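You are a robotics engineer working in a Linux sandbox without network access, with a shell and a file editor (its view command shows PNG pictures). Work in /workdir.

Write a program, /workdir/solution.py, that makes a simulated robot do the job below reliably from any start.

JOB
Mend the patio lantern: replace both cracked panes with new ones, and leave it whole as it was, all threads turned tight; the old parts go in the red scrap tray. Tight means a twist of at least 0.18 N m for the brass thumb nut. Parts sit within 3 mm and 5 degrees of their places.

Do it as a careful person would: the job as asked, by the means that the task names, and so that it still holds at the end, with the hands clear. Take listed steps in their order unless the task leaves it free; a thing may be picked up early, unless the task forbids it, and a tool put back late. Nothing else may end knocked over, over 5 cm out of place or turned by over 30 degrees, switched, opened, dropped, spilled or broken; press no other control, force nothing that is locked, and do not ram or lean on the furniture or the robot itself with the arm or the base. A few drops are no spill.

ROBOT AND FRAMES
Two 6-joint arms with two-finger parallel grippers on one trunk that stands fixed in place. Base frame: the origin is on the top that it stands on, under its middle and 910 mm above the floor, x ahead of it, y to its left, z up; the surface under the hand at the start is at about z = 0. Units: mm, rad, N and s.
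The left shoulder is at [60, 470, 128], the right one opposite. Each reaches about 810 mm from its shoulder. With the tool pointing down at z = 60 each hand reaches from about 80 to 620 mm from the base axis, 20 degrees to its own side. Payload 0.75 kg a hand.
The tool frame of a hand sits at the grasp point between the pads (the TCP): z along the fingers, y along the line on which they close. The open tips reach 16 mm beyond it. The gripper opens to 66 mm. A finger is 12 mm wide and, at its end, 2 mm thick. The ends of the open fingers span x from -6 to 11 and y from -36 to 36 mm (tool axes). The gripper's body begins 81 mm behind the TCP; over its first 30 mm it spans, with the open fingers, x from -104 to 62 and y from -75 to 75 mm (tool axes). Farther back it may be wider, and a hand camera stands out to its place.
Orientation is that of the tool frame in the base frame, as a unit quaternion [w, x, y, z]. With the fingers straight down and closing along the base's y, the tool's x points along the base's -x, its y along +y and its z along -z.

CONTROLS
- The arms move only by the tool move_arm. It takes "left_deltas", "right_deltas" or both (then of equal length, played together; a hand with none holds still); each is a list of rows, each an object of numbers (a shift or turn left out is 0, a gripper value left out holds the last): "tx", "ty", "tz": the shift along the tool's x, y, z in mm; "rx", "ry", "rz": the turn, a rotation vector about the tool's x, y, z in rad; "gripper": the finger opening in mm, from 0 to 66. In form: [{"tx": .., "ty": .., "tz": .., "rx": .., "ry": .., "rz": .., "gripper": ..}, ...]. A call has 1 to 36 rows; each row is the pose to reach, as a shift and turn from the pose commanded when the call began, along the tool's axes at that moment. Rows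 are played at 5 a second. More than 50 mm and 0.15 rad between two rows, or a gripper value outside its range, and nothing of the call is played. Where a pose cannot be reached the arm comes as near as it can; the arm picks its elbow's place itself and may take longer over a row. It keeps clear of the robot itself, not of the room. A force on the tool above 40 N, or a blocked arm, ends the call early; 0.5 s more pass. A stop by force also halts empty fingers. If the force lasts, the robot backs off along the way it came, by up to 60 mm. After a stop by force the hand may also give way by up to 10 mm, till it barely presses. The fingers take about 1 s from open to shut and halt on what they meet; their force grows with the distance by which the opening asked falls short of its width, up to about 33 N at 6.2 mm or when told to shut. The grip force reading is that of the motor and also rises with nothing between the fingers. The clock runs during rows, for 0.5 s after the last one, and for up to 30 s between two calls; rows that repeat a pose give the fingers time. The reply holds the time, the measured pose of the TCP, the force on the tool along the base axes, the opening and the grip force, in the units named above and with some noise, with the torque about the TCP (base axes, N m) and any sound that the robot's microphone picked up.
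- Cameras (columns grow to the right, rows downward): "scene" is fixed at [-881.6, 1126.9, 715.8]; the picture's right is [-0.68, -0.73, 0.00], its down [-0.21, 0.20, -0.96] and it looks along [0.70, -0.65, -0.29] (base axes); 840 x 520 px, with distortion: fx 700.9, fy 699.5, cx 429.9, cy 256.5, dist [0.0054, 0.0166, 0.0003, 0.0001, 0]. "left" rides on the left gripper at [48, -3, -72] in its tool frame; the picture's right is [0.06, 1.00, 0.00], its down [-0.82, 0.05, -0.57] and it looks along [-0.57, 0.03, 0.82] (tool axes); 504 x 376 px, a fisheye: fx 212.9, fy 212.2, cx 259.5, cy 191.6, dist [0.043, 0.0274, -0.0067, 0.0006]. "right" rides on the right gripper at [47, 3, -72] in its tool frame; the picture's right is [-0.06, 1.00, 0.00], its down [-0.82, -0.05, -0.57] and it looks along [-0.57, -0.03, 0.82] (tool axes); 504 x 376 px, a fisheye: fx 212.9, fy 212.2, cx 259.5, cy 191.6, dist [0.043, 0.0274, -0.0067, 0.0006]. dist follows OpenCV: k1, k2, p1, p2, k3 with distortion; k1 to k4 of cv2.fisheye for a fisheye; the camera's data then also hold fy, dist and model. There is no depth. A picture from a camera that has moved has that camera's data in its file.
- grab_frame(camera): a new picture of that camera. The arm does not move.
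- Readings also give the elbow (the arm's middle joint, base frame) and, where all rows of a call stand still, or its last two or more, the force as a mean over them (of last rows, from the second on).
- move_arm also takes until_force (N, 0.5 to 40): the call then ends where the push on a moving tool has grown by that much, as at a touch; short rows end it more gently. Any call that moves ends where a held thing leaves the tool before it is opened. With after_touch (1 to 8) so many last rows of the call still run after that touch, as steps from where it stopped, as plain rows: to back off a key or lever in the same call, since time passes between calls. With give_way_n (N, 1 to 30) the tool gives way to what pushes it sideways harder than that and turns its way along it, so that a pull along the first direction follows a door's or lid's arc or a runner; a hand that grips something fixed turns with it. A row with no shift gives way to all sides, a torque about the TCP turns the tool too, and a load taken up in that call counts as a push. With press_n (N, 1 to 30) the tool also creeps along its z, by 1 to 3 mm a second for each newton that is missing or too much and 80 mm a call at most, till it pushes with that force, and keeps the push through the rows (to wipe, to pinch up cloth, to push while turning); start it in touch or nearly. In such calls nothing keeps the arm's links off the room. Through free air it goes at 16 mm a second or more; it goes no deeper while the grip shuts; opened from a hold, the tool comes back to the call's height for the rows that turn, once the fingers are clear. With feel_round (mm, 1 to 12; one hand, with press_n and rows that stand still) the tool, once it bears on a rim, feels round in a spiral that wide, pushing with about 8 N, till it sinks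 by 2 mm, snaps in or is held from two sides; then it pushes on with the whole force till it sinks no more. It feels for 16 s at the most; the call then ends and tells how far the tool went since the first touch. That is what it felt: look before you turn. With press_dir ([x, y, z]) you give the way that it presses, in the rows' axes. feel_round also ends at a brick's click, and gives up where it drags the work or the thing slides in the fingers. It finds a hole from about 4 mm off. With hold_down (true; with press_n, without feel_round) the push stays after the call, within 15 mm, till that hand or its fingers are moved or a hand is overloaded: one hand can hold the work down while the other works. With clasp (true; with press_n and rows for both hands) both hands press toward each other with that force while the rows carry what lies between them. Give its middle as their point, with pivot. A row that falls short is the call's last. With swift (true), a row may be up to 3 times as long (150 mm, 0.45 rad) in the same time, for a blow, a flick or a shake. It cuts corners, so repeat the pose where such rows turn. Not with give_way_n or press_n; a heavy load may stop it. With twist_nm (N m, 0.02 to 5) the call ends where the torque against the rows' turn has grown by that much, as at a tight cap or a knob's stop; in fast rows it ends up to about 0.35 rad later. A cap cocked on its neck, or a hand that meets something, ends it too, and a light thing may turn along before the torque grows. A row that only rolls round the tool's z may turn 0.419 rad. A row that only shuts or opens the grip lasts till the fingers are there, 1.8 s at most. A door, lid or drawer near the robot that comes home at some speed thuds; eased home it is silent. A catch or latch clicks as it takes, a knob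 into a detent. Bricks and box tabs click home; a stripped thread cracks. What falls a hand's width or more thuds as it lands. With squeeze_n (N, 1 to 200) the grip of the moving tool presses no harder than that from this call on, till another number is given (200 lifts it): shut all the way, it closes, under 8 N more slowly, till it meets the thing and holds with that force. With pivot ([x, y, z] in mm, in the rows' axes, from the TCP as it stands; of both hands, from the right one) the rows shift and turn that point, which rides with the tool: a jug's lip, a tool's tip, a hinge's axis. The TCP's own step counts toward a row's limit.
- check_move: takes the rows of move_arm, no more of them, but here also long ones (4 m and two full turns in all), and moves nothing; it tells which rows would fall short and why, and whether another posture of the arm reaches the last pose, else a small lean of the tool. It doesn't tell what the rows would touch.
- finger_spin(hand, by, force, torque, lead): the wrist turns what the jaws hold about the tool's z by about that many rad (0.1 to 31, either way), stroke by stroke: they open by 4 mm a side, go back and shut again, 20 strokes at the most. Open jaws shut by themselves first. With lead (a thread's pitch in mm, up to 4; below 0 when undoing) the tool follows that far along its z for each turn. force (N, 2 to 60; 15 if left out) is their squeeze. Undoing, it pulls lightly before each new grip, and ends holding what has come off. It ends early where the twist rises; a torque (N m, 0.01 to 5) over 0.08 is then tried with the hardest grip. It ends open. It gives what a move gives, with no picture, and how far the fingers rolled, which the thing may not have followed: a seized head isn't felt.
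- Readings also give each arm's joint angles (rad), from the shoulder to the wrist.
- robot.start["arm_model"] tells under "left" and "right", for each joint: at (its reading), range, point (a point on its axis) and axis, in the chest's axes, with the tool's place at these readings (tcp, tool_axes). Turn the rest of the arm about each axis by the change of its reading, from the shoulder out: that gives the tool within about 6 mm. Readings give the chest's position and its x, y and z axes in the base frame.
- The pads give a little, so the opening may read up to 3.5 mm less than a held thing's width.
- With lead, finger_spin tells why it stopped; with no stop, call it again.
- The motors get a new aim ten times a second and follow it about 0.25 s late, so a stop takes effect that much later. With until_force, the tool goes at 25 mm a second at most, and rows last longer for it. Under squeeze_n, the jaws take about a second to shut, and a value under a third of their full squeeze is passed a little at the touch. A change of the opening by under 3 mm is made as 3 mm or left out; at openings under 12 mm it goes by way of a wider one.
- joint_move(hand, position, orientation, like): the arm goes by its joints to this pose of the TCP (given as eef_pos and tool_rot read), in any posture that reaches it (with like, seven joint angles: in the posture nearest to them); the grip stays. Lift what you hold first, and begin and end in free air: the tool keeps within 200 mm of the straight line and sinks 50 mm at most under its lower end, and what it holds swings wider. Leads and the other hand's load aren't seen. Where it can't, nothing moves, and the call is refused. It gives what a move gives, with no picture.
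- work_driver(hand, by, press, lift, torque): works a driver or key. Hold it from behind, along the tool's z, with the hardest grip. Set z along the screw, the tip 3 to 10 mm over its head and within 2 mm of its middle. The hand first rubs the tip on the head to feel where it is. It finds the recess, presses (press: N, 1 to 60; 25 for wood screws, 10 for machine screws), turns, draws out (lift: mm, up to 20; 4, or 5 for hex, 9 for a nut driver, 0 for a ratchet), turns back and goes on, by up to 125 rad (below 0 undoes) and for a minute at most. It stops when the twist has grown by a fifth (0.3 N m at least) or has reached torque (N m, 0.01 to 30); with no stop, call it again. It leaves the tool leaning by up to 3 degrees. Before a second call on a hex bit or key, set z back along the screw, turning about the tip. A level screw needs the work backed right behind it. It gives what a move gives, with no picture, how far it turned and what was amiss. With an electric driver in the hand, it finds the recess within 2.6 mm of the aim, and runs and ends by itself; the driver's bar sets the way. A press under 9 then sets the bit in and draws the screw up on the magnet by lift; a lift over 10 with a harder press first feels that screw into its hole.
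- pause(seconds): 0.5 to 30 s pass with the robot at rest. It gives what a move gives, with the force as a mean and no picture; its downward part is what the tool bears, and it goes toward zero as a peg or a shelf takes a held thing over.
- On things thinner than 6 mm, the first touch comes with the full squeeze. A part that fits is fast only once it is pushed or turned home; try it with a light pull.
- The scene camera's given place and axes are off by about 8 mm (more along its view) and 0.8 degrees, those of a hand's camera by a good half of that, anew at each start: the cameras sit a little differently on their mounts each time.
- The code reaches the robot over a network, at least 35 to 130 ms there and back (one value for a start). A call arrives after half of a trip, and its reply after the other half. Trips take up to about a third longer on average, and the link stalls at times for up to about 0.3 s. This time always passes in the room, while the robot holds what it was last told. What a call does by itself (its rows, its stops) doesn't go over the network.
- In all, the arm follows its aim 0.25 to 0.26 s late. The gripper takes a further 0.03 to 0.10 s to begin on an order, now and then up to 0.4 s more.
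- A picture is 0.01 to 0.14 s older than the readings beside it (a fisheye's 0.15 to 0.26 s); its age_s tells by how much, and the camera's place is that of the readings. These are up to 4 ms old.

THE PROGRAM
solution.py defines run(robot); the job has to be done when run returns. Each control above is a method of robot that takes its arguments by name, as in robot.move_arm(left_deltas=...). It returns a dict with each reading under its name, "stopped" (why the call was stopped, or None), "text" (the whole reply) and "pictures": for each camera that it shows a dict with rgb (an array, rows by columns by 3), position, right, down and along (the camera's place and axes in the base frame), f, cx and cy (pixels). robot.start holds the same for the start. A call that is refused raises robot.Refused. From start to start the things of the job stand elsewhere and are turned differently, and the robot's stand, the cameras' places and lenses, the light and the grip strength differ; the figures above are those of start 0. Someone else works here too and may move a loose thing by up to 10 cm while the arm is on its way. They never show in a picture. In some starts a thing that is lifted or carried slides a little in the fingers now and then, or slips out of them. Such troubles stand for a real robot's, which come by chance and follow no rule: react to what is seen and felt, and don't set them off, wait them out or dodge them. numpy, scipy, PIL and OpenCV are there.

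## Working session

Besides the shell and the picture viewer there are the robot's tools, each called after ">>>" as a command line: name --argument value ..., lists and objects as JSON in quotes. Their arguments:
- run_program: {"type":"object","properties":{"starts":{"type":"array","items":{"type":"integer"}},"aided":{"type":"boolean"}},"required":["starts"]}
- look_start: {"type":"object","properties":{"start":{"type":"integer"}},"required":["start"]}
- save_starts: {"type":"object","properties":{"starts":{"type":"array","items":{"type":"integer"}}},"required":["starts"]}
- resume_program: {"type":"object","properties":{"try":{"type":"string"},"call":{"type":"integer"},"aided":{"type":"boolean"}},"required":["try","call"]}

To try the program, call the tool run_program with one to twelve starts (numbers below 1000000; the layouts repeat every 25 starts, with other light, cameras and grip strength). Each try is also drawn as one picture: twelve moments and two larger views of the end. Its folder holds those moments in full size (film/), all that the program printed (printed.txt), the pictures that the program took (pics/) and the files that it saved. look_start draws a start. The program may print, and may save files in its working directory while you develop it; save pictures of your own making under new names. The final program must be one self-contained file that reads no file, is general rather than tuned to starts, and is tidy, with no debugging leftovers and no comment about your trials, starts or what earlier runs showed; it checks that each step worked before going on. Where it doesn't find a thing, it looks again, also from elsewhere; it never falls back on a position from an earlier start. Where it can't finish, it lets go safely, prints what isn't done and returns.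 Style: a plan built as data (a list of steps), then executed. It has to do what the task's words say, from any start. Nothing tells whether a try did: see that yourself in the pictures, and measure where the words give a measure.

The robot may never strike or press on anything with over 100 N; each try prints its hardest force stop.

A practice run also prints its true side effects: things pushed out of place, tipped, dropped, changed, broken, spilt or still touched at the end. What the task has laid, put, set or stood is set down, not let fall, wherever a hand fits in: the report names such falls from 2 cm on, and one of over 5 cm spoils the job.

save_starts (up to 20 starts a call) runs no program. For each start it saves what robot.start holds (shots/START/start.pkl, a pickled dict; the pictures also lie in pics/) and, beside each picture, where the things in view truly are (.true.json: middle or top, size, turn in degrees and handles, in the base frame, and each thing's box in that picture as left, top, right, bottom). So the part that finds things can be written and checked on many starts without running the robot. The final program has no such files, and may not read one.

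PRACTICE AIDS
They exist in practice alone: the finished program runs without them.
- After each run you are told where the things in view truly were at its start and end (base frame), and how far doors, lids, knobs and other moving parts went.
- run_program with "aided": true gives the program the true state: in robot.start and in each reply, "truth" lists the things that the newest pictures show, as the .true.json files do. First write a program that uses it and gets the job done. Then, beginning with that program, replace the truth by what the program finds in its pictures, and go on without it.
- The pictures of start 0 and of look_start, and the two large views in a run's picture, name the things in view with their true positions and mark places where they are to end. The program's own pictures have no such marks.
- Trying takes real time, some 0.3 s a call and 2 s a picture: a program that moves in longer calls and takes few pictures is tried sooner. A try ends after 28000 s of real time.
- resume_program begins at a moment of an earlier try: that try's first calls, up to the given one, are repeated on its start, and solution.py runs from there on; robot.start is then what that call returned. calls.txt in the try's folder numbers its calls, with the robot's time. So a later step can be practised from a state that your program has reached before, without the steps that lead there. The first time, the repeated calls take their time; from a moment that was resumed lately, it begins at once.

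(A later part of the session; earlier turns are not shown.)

>>> run_program --starts '[1,3,4,5,7,8,15,18]' --aided true

```text
start 1: the program ran to its end; ended at 848 s after 399 calls; force stops 0; side effects: cracked pane is still touched; picture: runs/026_start1/film.png
truly, at the start (base frame, mm): patio lantern middle [159.0, -4.0, 85.0], turned 84.0 degrees; lantern pane middle [227.0, -209.0, 65.0], turned 88.0 degrees; lantern pane middle [174.0, -207.0, 65.0], turned 88.0 degrees; lantern pane middle [110.0, 1.0, 85.0], turned 84.0 degrees; lantern pane middle [154.0, -53.0, 85.0], turned 174.0 degrees; lantern frame middle [159.0, -4.0, 148.0], turned 84.0 degrees; lantern roof middle [159.0, -4.0, 189.0], turned 84.0 degrees; brass thumb nut middle [206.0, -61.0, 165.0], turned 84.0 degrees; brass thumb nut middle [112.0, 54.0, 165.0], turned 84.0 degrees; cracked pane middle [209.0, -9.0, 85.0], turned 84.0 degrees; cracked pane middle [164.0, 46.0, 85.0], turned 174.0 degrees; scrap tray top [235.0, 238.0, 4.0], turned 100.0 degrees; pane block middle [201.0, -208.0, 17.0], turned 88.0 degrees; red scrap tray middle [235.0, 238.0, 15.0], turned 100.0 degrees
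truly, at the end (base frame, mm): patio lantern middle [299.0, -37.0, 85.0], turned -72.0 degrees; lantern pane middle [227.0, -209.0, 65.0], turned 88.0 degrees; lantern pane middle [174.0, -207.0, 65.0], turned 88.0 degrees; lantern pane middle [346.0, -22.0, 85.0], turned -72.0 degrees; lantern pane middle [284.0, 11.0, 85.0], turned 18.0 degrees; lantern frame middle [295.0, -590.0, 5.0], turned -150.0 degrees; lantern roof middle [334.0, -380.0, 36.0], turned -120.0 degrees; brass thumb nut middle [393.0, -240.0, 9.0], turned 171.0 degrees; brass thumb nut middle [332.0, -210.0, 9.0], turned 110.0 degrees; cracked pane middle [250.0, 293.0, 51.0], turned 8.0 degrees; cracked pane middle [314.0, -85.0, 85.0], turned 18.0 degrees; scrap tray top [235.0, 238.0, 4.0], turned 100.0 degrees; red scrap tray middle [235.0, 238.0, 15.0], turned 100.0 degrees; pane block middle [201.0, -208.0, 17.0], turned 88.0 degrees
[386] scrap the first cracked pane: the pane meets something too early
[392] scrap the first cracked pane: the pane meets something too early
[399] scrap the first cracked pane: the pane meets something too early
[399] GAVE UP at 7

start 3: the program ran to its end; ended at 972 s after 507 calls; force stops 0; side effects: none; picture: runs/026_start3/film.png
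truly, at the start (base frame, mm): patio lantern middle [299.0, 124.0, 85.0], turned 56.0 degrees; lantern pane middle [204.0, -126.0, 65.0], turned 63.0 degrees; lantern pane middle [157.0, -102.0, 65.0], turned 63.0 degrees; lantern pane middle [257.0, 153.0, 85.0], turned 56.0 degrees; lantern pane middle [270.0, 83.0, 85.0], turned 146.0 degrees; lantern frame middle [299.0, 124.0, 148.0], turned 56.0 degrees; lantern roof middle [299.0, 124.0, 189.0], turned 56.0 degrees; brass thumb nut middle [312.0, 51.0, 165.0], turned 56.0 degrees; brass thumb nut middle [285.0, 197.0, 165.0], turned 56.0 degrees; cracked pane middle [340.0, 96.0, 85.0], turned 56.0 degrees; cracked pane middle [327.0, 166.0, 85.0], turned 146.0 degrees; scrap tray top [258.0, 392.0, 4.0], turned 54.0 degrees; red scrap tray middle [258.0, 392.0, 15.0], turned 54.0 degrees
truly, at the end (base frame, mm): patio lantern middle [297.0, 124.0, 85.0], turned 55.0 degrees; lantern pane middle [327.0, 164.0, 85.0], turned 145.0 degrees; lantern pane middle [338.0, 95.0, 85.0], turned 55.0 degrees; lantern pane middle [256.0, 153.0, 84.0], turned 55.0 degrees; lantern pane middle [268.0, 84.0, 85.0], turned 145.0 degrees; lantern frame middle [281.0, 109.0, 162.0], turned 56.0 degrees; lantern roof middle [392.0, 610.0, 36.0], turned 150.0 degrees; brass thumb nut middle [416.0, 272.0, 9.0], turned -23.0 degrees; brass thumb nut middle [385.0, 332.0, 9.0], turned -24.0 degrees; cracked pane middle [244.0, 365.0, 6.0], turned 152.0 degrees; cracked pane middle [280.0, 423.0, 8.0], turned 150.0 degrees; scrap tray top [258.0, 392.0, 4.0], turned 54.0 degrees; red scrap tray middle [258.0, 392.0, 15.0], turned 54.0 degrees; pane block middle [181.0, -114.0, 17.0], turned 63.0 degrees
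[505] put back the frame: the frame has slipped out of the fingers
[506] put back the frame: the frame has slipped out of the fingers
[507] put back the frame: the frame has slipped out of the fingers
[507] GAVE UP at 11

start 4: the program ran to its end; ended at 1166 s after 625 calls; force stops 0; side effects: lantern pane is still touched; picture: runs/026_start4/film.png
truly, at the start (base frame, mm): patio lantern middle [358.0, -36.0, 85.0], turned 115.0 degrees; lantern pane middle [239.0, -245.0, 65.0], turned 90.0 degrees; lantern pane middle [186.0, -244.0, 65.0], turned 90.0 degrees; lantern pane middle [313.0, -58.0, 85.0], turned 115.0 degrees; lantern pane middle [379.0, -82.0, 85.0], turned -155.0 degrees; lantern frame middle [358.0, -36.0, 148.0], turned 115.0 degrees; lantern roof middle [358.0, -36.0, 189.0], turned 115.0 degrees; brass thumb nut middle [428.0, -62.0, 165.0], turned 115.0 degrees; brass thumb nut middle [288.0, -11.0, 165.0], turned 115.0 degrees; cracked pane middle [403.0, -15.0, 85.0], turned 115.0 degrees; cracked pane middle [337.0, 9.0, 85.0], turned -155.0 degrees; scrap tray top [177.0, 232.0, 4.0], turned 92.0 degrees; pane block middle [213.0, -245.0, 17.0], turned 90.0 degrees; red scrap tray middle [177.0, 232.0, 15.0], turned 92.0 degrees
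truly, at the end (base frame, mm): patio lantern middle [350.0, -143.0, 85.0], turned 116.0 degrees; lantern pane middle [240.0, -245.0, 65.0], turned 90.0 degrees; lantern pane middle [301.0, -4.0, 177.0], turned 30.0 degrees; lantern pane middle [305.0, -166.0, 85.0], turned 116.0 degrees; lantern pane middle [372.0, -188.0, 85.0], turned -154.0 degrees; lantern frame middle [349.0, -549.0, 5.0], turned 31.0 degrees; lantern roof middle [399.0, -349.0, 36.0], turned 91.0 degrees; brass thumb nut middle [197.0, 2.0, 9.0], turned 18.0 degrees; brass thumb nut middle [227.0, 43.0, 9.0], turned 21.0 degrees; cracked pane middle [175.0, 266.0, 6.0], turned -174.0 degrees; cracked pane middle [183.0, 205.0, 8.0], turned 147.0 degrees; scrap tray top [177.0, 232.0, 4.0], turned 92.0 degrees; pane block middle [213.0, -245.0, 17.0], turned 90.0 degrees; red scrap tray middle [177.0, 232.0, 15.0], turned 92.0 degrees
[450] fit the first new pane: the pane doesn't sit square in the hand
[530] fit the first new pane: the pane doesn't sit square in the hand
[625] fit the first new pane: the pane doesn't sit square in the hand
[625] GAVE UP at 9

start 5: the program ran to its end; ended at 1929 s after 1028 calls; force stops 0; side effects: none; picture: runs/026_start5/film.png
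truly, at the start (base frame, mm): patio lantern middle [286.0, 75.0, 85.0], turned 23.0 degrees; lantern pane middle [306.0, -201.0, 65.0], turned 74.0 degrees; lantern pane middle [255.0, -186.0, 65.0], turned 74.0 degrees; lantern pane middle [266.0, 121.0, 85.0], turned 23.0 degrees; lantern pane middle [240.0, 56.0, 85.0], turned 113.0 degrees; lantern frame middle [286.0, 75.0, 148.0], turned 23.0 degrees; lantern roof middle [286.0, 75.0, 189.0], turned 23.0 degrees; brass thumb nut middle [258.0, 6.0, 165.0], turned 23.0 degrees; brass thumb nut middle [313.0, 144.0, 165.0], turned 23.0 degrees; cracked pane middle [306.0, 29.0, 85.0], turned 23.0 degrees; scrap tray top [316.0, 352.0, 4.0], turned 101.0 degrees; pane block middle [280.0, -193.0, 17.0], turned 74.0 degrees; red scrap tray middle [316.0, 352.0, 15.0], turned 101.0 degrees
truly, at the end (base frame, mm): patio lantern middle [286.0, 78.0, 85.0], turned 22.0 degrees; lantern pane middle [331.0, 97.0, 85.0], turned 112.0 degrees; lantern pane middle [303.0, 32.0, 85.0], turned -158.0 degrees; lantern pane middle [267.0, 125.0, 85.0], turned 22.0 degrees; lantern pane middle [239.0, 59.0, 85.0], turned 112.0 degrees; lantern frame middle [285.0, 78.0, 148.0], turned 21.0 degrees; lantern roof middle [284.0, 79.0, 189.0], turned 22.0 degrees; brass thumb nut middle [256.0, 10.0, 165.0], turned -29.0 degrees; brass thumb nut middle [315.0, 146.0, 165.0], turned -80.0 degrees; cracked pane middle [323.0, 327.0, 6.0], turned -11.0 degrees; cracked pane middle [320.0, 314.0, 9.0], turned -22.0 degrees; scrap tray top [316.0, 352.0, 4.0], turned 101.0 degrees; red scrap tray middle [316.0, 352.0, 15.0], turned 101.0 degrees; pane block middle [280.0, -193.0, 17.0], turned 74.0 degrees
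[313] walk the lantern within reach: the lantern doesn't get to its place

start 7: the program ran to its end; ended at 1071 s after 568 calls; force stops 0; side effects: lantern frame is still touched; picture: runs/026_start7/film.png
truly, at the start (base frame, mm): patio lantern middle [76.0, 163.0, 85.0], turned -59.0 degrees; lantern pane middle [231.0, 350.0, 65.0], turned -71.0 degrees; lantern pane middle [282.0, 367.0, 65.0], turned -71.0 degrees; lantern pane middle [118.0, 189.0, 85.0], turned -59.0 degrees; lantern pane middle [49.0, 206.0, 85.0], turned 31.0 degrees; lantern frame middle [76.0, 163.0, 148.0], turned -59.0 degrees; lantern roof middle [76.0, 163.0, 189.0], turned -59.0 degrees; brass thumb nut middle [3.0, 180.0, 165.0], turned -59.0 degrees; brass thumb nut middle [148.0, 146.0, 165.0], turned -59.0 degrees; cracked pane middle [102.0, 120.0, 85.0], turned 31.0 degrees; scrap tray top [223.0, -149.0, 4.0], turned -90.0 degrees; pane block middle [257.0, 359.0, 17.0], turned -71.0 degrees
truly, at the end (base frame, mm): patio lantern middle [203.0, 129.0, 85.0], turned 36.0 degrees; lantern pane middle [233.0, 89.0, 85.0], turned -144.0 degrees; lantern pane middle [243.0, 159.0, 85.0], turned -53.0 degrees; lantern pane middle [173.0, 169.0, 85.0], turned 36.0 degrees; lantern pane middle [163.0, 99.0, 85.0], turned 126.0 degrees; lantern frame middle [265.0, 123.0, 289.0], turned 61.0 degrees; lantern roof middle [396.0, 212.0, 36.0], turned 91.0 degrees; brass thumb nut middle [347.0, 23.0, 9.0], turned -84.0 degrees; brass thumb nut middle [396.0, 62.0, 9.0], turned -54.0 degrees; cracked pane middle [231.0, -166.0, 6.0], turned -20.0 degrees; cracked pane middle [230.0, -175.0, 9.0], turned 147.0 degrees; scrap tray top [223.0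, -148.0, 4.0], turned -90.0 degrees; pane block middle [257.0, 359.0, 17.0], turned -71.0 degrees; red scrap tray middle [223.0, -148.0, 15.0], turned -90.0 degrees
[502] put back the frame: the fingers have missed the frame
[544] put back the frame: the lantern doesn't stay in one place
[568] put back the frame: the lantern doesn't stay in one place
[568] GAVE UP at 11

start 8: the program ran to its end; ended at 1726 s after 843 calls; force stops 0; side effects: none; picture: runs/026_start8/film.png
truly, at the start (base frame, mm): patio lantern middle [202.0, -149.0, 85.0], turned -152.0 degrees; lantern pane middle [221.0, 62.0, 65.0], turned -96.0 degrees; lantern pane middle [274.0, 56.0, 65.0], turned -96.0 degrees; lantern pane middle [225.0, -193.0, 85.0], turned -152.0 degrees; lantern pane middle [246.0, -126.0, 85.0], turned -62.0 degrees; lantern frame middle [202.0, -149.0, 148.0], turned -152.0 degrees; lantern roof middle [202.0, -149.0, 189.0], turned -152.0 degrees; brass thumb nut middle [224.0, -78.0, 165.0], turned -152.0 degrees; brass thumb nut middle [180.0, -220.0, 165.0], turned -152.0 degrees; cracked pane middle [178.0, -105.0, 85.0], turned -152.0 degrees; scrap tray top [289.0, -431.0, 4.0], turned -85.0 degrees; red scrap tray middle [289.0, -431.0, 15.0], turned -85.0 degrees
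truly, at the end (base frame, mm): patio lantern middle [201.0, -141.0, 85.0], turned -151.0 degrees; lantern pane middle [176.0, -97.0, 85.0], turned -151.0 degrees; lantern pane middle [158.0, -166.0, 85.0], turned -60.0 degrees; lantern pane middle [226.0, -185.0, 85.0], turned -151.0 degrees; lantern pane middle [244.0, -116.0, 85.0], turned -60.0 degrees; lantern frame middle [202.0, -141.0, 148.0], turned -151.0 degrees; lantern roof middle [202.0, -142.0, 189.0], turned -151.0 degrees; brass thumb nut middle [221.0, -70.0, 165.0], turned 124.0 degrees; brass thumb nut middle [181.0, -213.0, 165.0], turned 176.0 degrees; cracked pane middle [293.0, -451.0, 6.0], turned -165.0 degrees; cracked pane middle [285.0, -396.0, 9.0], turned -171.0 degrees; scrap tray top [289.0, -431.0, 4.0], turned -85.0 degrees; red scrap tray middle [289.0, -431.0, 15.0], turned -85.0 degrees

start 15: the program ran to its end; ended at 984 s after 474 calls; force stops 0; side effects: none; picture: runs/026_start15/film.png
truly, at the start (base frame, mm): patio lantern middle [287.0, 113.0, 85.0], turned 91.0 degrees; lantern pane middle [239.0, -107.0, 65.0], turned 110.0 degrees; lantern pane middle [189.0, -125.0, 65.0], turned 110.0 degrees; lantern pane middle [237.0, 112.0, 85.0], turned 91.0 degrees; lantern pane middle [288.0, 63.0, 85.0], turned -179.0 degrees; lantern frame middle [287.0, 113.0, 148.0], turned 91.0 degrees; lantern roof middle [287.0, 113.0, 189.0], turned 91.0 degrees; brass thumb nut middle [341.0, 62.0, 165.0], turned 91.0 degrees; brass thumb nut middle [233.0, 164.0, 165.0], turned 91.0 degrees; cracked pane middle [337.0, 115.0, 85.0], turned 91.0 degrees; cracked pane middle [286.0, 163.0, 85.0], turned -179.0 degrees; scrap tray top [256.0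, 338.0, 4.0], turned 82.0 degrees; red scrap tray middle [256.0, 338.0, 15.0], turned 82.0 degrees
truly, at the end (base frame, mm): patio lantern middle [344.0, -99.0, 85.0], turned -70.0 degrees; lantern pane middle [239.0, -106.0, 65.0], turned 110.0 degrees; lantern pane middle [297.0, -116.0, 85.0], turned 110.0 degrees; lantern pane middle [391.0, -82.0, 85.0], turned -70.0 degrees; lantern pane middle [326.0, -52.0, 85.0], turned 20.0 degrees; lantern frame middle [348.0, -501.0, 5.0], turned -150.0 degrees; lantern roof middle [397.0, -300.0, 36.0], turned -90.0 degrees; brass thumb nut middle [227.0, -270.0, 9.0], turned 110.0 degrees; brass thumb nut middle [227.0, 39.0, 9.0], turned -159.0 degrees; cracked pane middle [262.0, 300.0, 6.0], turned -45.0 degrees; cracked pane middle [249.0, 297.0, 9.0], turned -27.0 degrees; scrap tray top [256.0, 338.0, 4.0], turned 82.0 degrees; pane block middle [214.0, -116.0, 17.0], turned 110.0 degrees; red scrap tray middle [256.0, 338.0, 15.0], turned 82.0 degrees
[368] scrap the first cracked pane: the pane meets something too early
[374] scrap the first cracked pane: the pane meets something too early
[472] fit the second new pane: the new panes are out of reach
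[474] fit the second new pane: the new panes are out of reach
[474] fit the second new pane: the new panes are out of reach
[474] GAVE UP at 10

start 18: the program ran to its end; ended at 993 s after 539 calls; force stops 0; side effects: none; picture: runs/026_start18/film.png
truly, at the start (base frame, mm): patio lantern middle [75.0, 234.0, 85.0], turned -138.0 degrees; lantern pane middle [223.0, 462.0, 64.0], turned -88.0 degrees; lantern pane middle [281.0, 465.0, 65.0], turned -88.0 degrees; lantern pane middle [109.0, 197.0, 85.0], turned -138.0 degrees; lantern pane middle [113.0, 268.0, 85.0], turned -48.0 degrees; lantern frame middle [75.0, 234.0, 148.0], turned -138.0 degrees; lantern roof middle [75.0, 234.0, 189.0], turned -138.0 degrees; brass thumb nut middle [79.0, 309.0, 165.0], turned -138.0 degrees; brass thumb nut middle [72.0, 160.0, 165.0], turned -138.0 degrees; cracked pane middle [42.0, 272.0, 85.0], turned -138.0 degrees; scrap tray top [204.0, -67.0, 4.0], turned -92.0 degrees; pane block middle [253.0, 464.0, 17.0], turned -88.0 degrees
truly, at the end (base frame, mm): patio lantern middle [197.0, 197.0, 85.0], turned -90.0 degrees; lantern pane middle [147.0, 196.0, 85.0], turned 90.0 degrees; lantern pane middle [197.0, 147.0, 85.0], turned 0.0 degrees; lantern pane middle [247.0, 197.0, 85.0], turned -90.0 degrees; lantern pane middle [196.0, 247.0, 85.0], turned 0.0 degrees; lantern frame middle [197.0, 196.0, 148.0], turned -90.0 degrees; lantern roof middle [463.0, 236.0, 36.0], turned -61.0 degrees; brass thumb nut middle [344.0, 6.0, 9.0], turned 140.0 degrees; brass thumb nut middle [395.0, 55.0, 9.0], turned 169.0 degrees; cracked pane middle [209.0, -84.0, 6.0], turned -22.0 degrees; cracked pane middle [203.0, -98.0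, 9.0], turned -21.0 degrees; scrap tray top [204.0, -67.0, 4.0], turned -92.0 degrees; red scrap tray middle [204.0, -67.0, 15.0], turned -92.0 degrees; pane block middle [253.0, 464.0, 17.0], turned -88.0 degrees
[532] put back the roof: there is no grasp for the roof
[536] put back the roof: there is no grasp for the roof
[539] put back the roof: there is no grasp for the roof
[539] GAVE UP at 12
```

```bash
cd /workdir; sed -n '/=== STEP 7 /,$p' runs/026_start1/out.txt | cut -c1-175 | head -24; echo; sed -n '/=== STEP 7 /,/=== STEP 8/p' runs/026_start15/out.txt | cut -c1-175 | grep "descend\|!!!\|touch"; echo;  sed -n '/=== STEP 11 /,$p' runs/026_start3/out.txt | cut -c1-175 | head -24; echo; sed -n '/=== STEP 9 /,$p' runs/026_start4/out.txt | cut -c1-175 | head -32
```

```text
=== STEP 7 call 354 t 737: scrap the first cracked pane
[357 t742] recognise left tray (232.6,238.6,-2.9 yaw 99.7 tilt 0.0) q 0.95 n 151 <red scrap tray [235.0, 238.0, 15.0] 100.0 0> 
[366 t766] recognise right lantern (296.8,-36.0,2.0 yaw -72.7 tilt 0.4) q 1.00 n 216 <patio lantern [299.0, -37.0, 85.0] -72.0 0> 
[368 t770] approach right lantern at (251.6,-62.0,128.7 yaw 107.3 tilt 0.0) err [-0.13 -0.13  1.12 -0.04  0.25 -0.01] q [ 1.15  0.35  1.43 -0.04  1.35 -0.8 ] 
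[369 t772] seize right pane F [1.3 0.8 0.7] o 1.9 
[374 t793] seize left pane F [ 1.2 -1.2  1.5] o 1.9 
[386 t824] descend False z 79.1 miss [-0.56 -0.06  1.51] bear 6.3 F [ 0.  -2.3  6.2] o 2.0 
!!! [386] scrap the first cracked pane: the pane meets something too early
[392 t835] descend False z 79.1 miss [ 0.05 -0.75  1.7 ] bear 5.5 F [-1.  -1.5  5.5] o 1.9 
!!! [392] scrap the first cracked pane: the pane meets something too early
[399 t848] descend False z 79.1 miss [-0.14 -1.26  0.62] bear 6.2 F [-0.8 -1.2  6.2] o 2.0 
!!! [399] scrap the first cracked pane: the pane meets something too early
!!! [399] GAVE UP at 7

[368 t779] descend False z 79.8 miss [-0.14  0.08  0.68] bear 6.1 F [1.5 0.7 5.8] o 1.9 
!!! [368] scrap the first cracked pane: the pane meets something too early
[374 t790] descend False z 79.8 miss [0.71 0.25 0.28] bear 5.6 F [0.3 2.3 5.6] o 1.9 
!!! [374] scrap the first cracked pane: the pane meets something too early
[380 t801] descend True z 79.8 miss [-0.28 -0.09  0.69] bear 3.8 F [0.2 1.  3.8] o 1.9 
[381 t802] descend False z 63.8 miss [-0.02 -0.36 15.46] bear 6.2 F [1.3 1.5 5.9] o 1.9 
[381 t802] touch_down 7.5 at (225.8,247.9,9.2 yaw 157.2 tilt 45.4) 

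=== STEP 11 call 490 t 931: put back the frame
[493 t939] recognise left frame (229.4,709.8,-0.9 yaw -150.2 tilt 0.2) q 1.00 n 273 <lantern frame [221.0, 708.0, 5.0] -150.0 0> 
[495 t944] approach left frame at (183.4,683.4,15.3 yaw 119.8 tilt 0.0) err [-0.55  0.27  0.08  0.06  0.04  0.06] q [ 1.08 -0.07  2.45 -0.05  0.8  -1.1 ] 
[496 t946] seize left frame F [1.6 1.5 1. ] o 21.5 
[504 t968] recognise left lantern NONE<patio lantern [297.0, 124.0, 85.0] 55.0 0> (1.0s)
   # 505 move_arm ['stopped in row 4 (left hand): the held thing left the tool; the commanded pose is now the measured one']
!!! [505] put back the frame: the frame has slipped out of the fingers
!!! [506] put back the frame: the frame has slipped out of the fingers
!!! [507] put back the frame: the frame has slipped out of the fingers
!!! [507] GAVE UP at 11

=== STEP 9 call 371 t 796: fit the first new pane
[374 t801] recognise right block (214.4,-246.9,0.5 yaw 89.3 tilt 0.2) q 0.98 n 56 <pane block [213.0, -245.0, 17.0] 90.0 0> 
[377 t807] approach right block at (189.2,-258.0,107.5 yaw 89.3 tilt 0.0) err [-0.38  0.68  0.27 -0.1   0.2   0.07] q [ 1.02 -0.27  2.27  0.03  1.15 -0.56] 
[378 t808] seize right pane F [-0.5  1.1  1. ] o 1.9 
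[384 t822] pane_end 0.5 
[384 t822] pane_end -18.5 
[384 t822] measure_pane False 
[388 t829] descend True z 109.8 miss [-0.26  0.91 -0.15] bear 1.5 F [0.6 1.8 1.9] o 1.8 
[395 t836] descend False z 85.8 miss [-0.09  0.66 16.36] bear 7.9 F [0.1 2.6 8.4] o 1.8 
[395 t836] touch_down 6.4 at (299.8,-8.8,6.3 yaw -180.0 tilt 0.3) 
[400 t845] seize right pane F [1.8 3.5 1.3] o 1.8 
[404 t852] pane_end 3.0 
[404 t852] pane_end -18.5 
[404 t852] measure_pane False 
[408 t859] descend True z 109.6 miss [-0.03  0.79  0.02] bear 1.1 F [ 1.  -0.5  1.1] o 1.8 
[414 t865] descend False z 85.6 miss [-0.34  0.33 17.62] bear 6.1 F [ 0.1 -1.2  5.9] o 1.8 
[414 t865] touch_down 7.6 at (299.1,-9.5,7.5 yaw -179.9 tilt 0.3) 
[418 t872] seize right pane F [0.7 2.3 0.7] o 1.8 
[422 t879] pane_end -10.0 
[422 t879] pane_end -18.5 
[422 t879] measure_pane False 
[426 t886] descend True z 111.1 miss [-0.31 -0.31 -0.59] bear 1.4 F [0.2 2.2 1.9] o 1.8 
[435 t895] descend False z 87.1 miss [ 0.05  0.83 14.31] bear 8.9 F [1.5 2.7 9.5] o 1.8 
[435 t895] touch_down 4.3 at (300.0,-8.5,4.3 yaw -179.9 tilt 0.3) 
[446 t911] seize right pane F [ 1.2  1.  -0.5] o 1.8 
[450 t918] pane_end -1.2 
[450 t918] pane_end -18.5 
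[450 t918] measure_pane False 
!!! [450] fit the first new pane: the pane doesn't sit square in the hand
[454 t925] descend True z 109.9 miss [-0.3   1.05  0.12] bear 1.9 F [0.6 1.  2.2] o 1.8 
[462 t933] descend False z 85.9 miss [ 0.06  1.91 16.63] bear 11.9 F [ 0.1  2.2 12.3] o 1.9 
[462 t933] touch_down 6.6 at (300.1,-7.1,6.6 yaw -180.0 tilt 0.6) 
```

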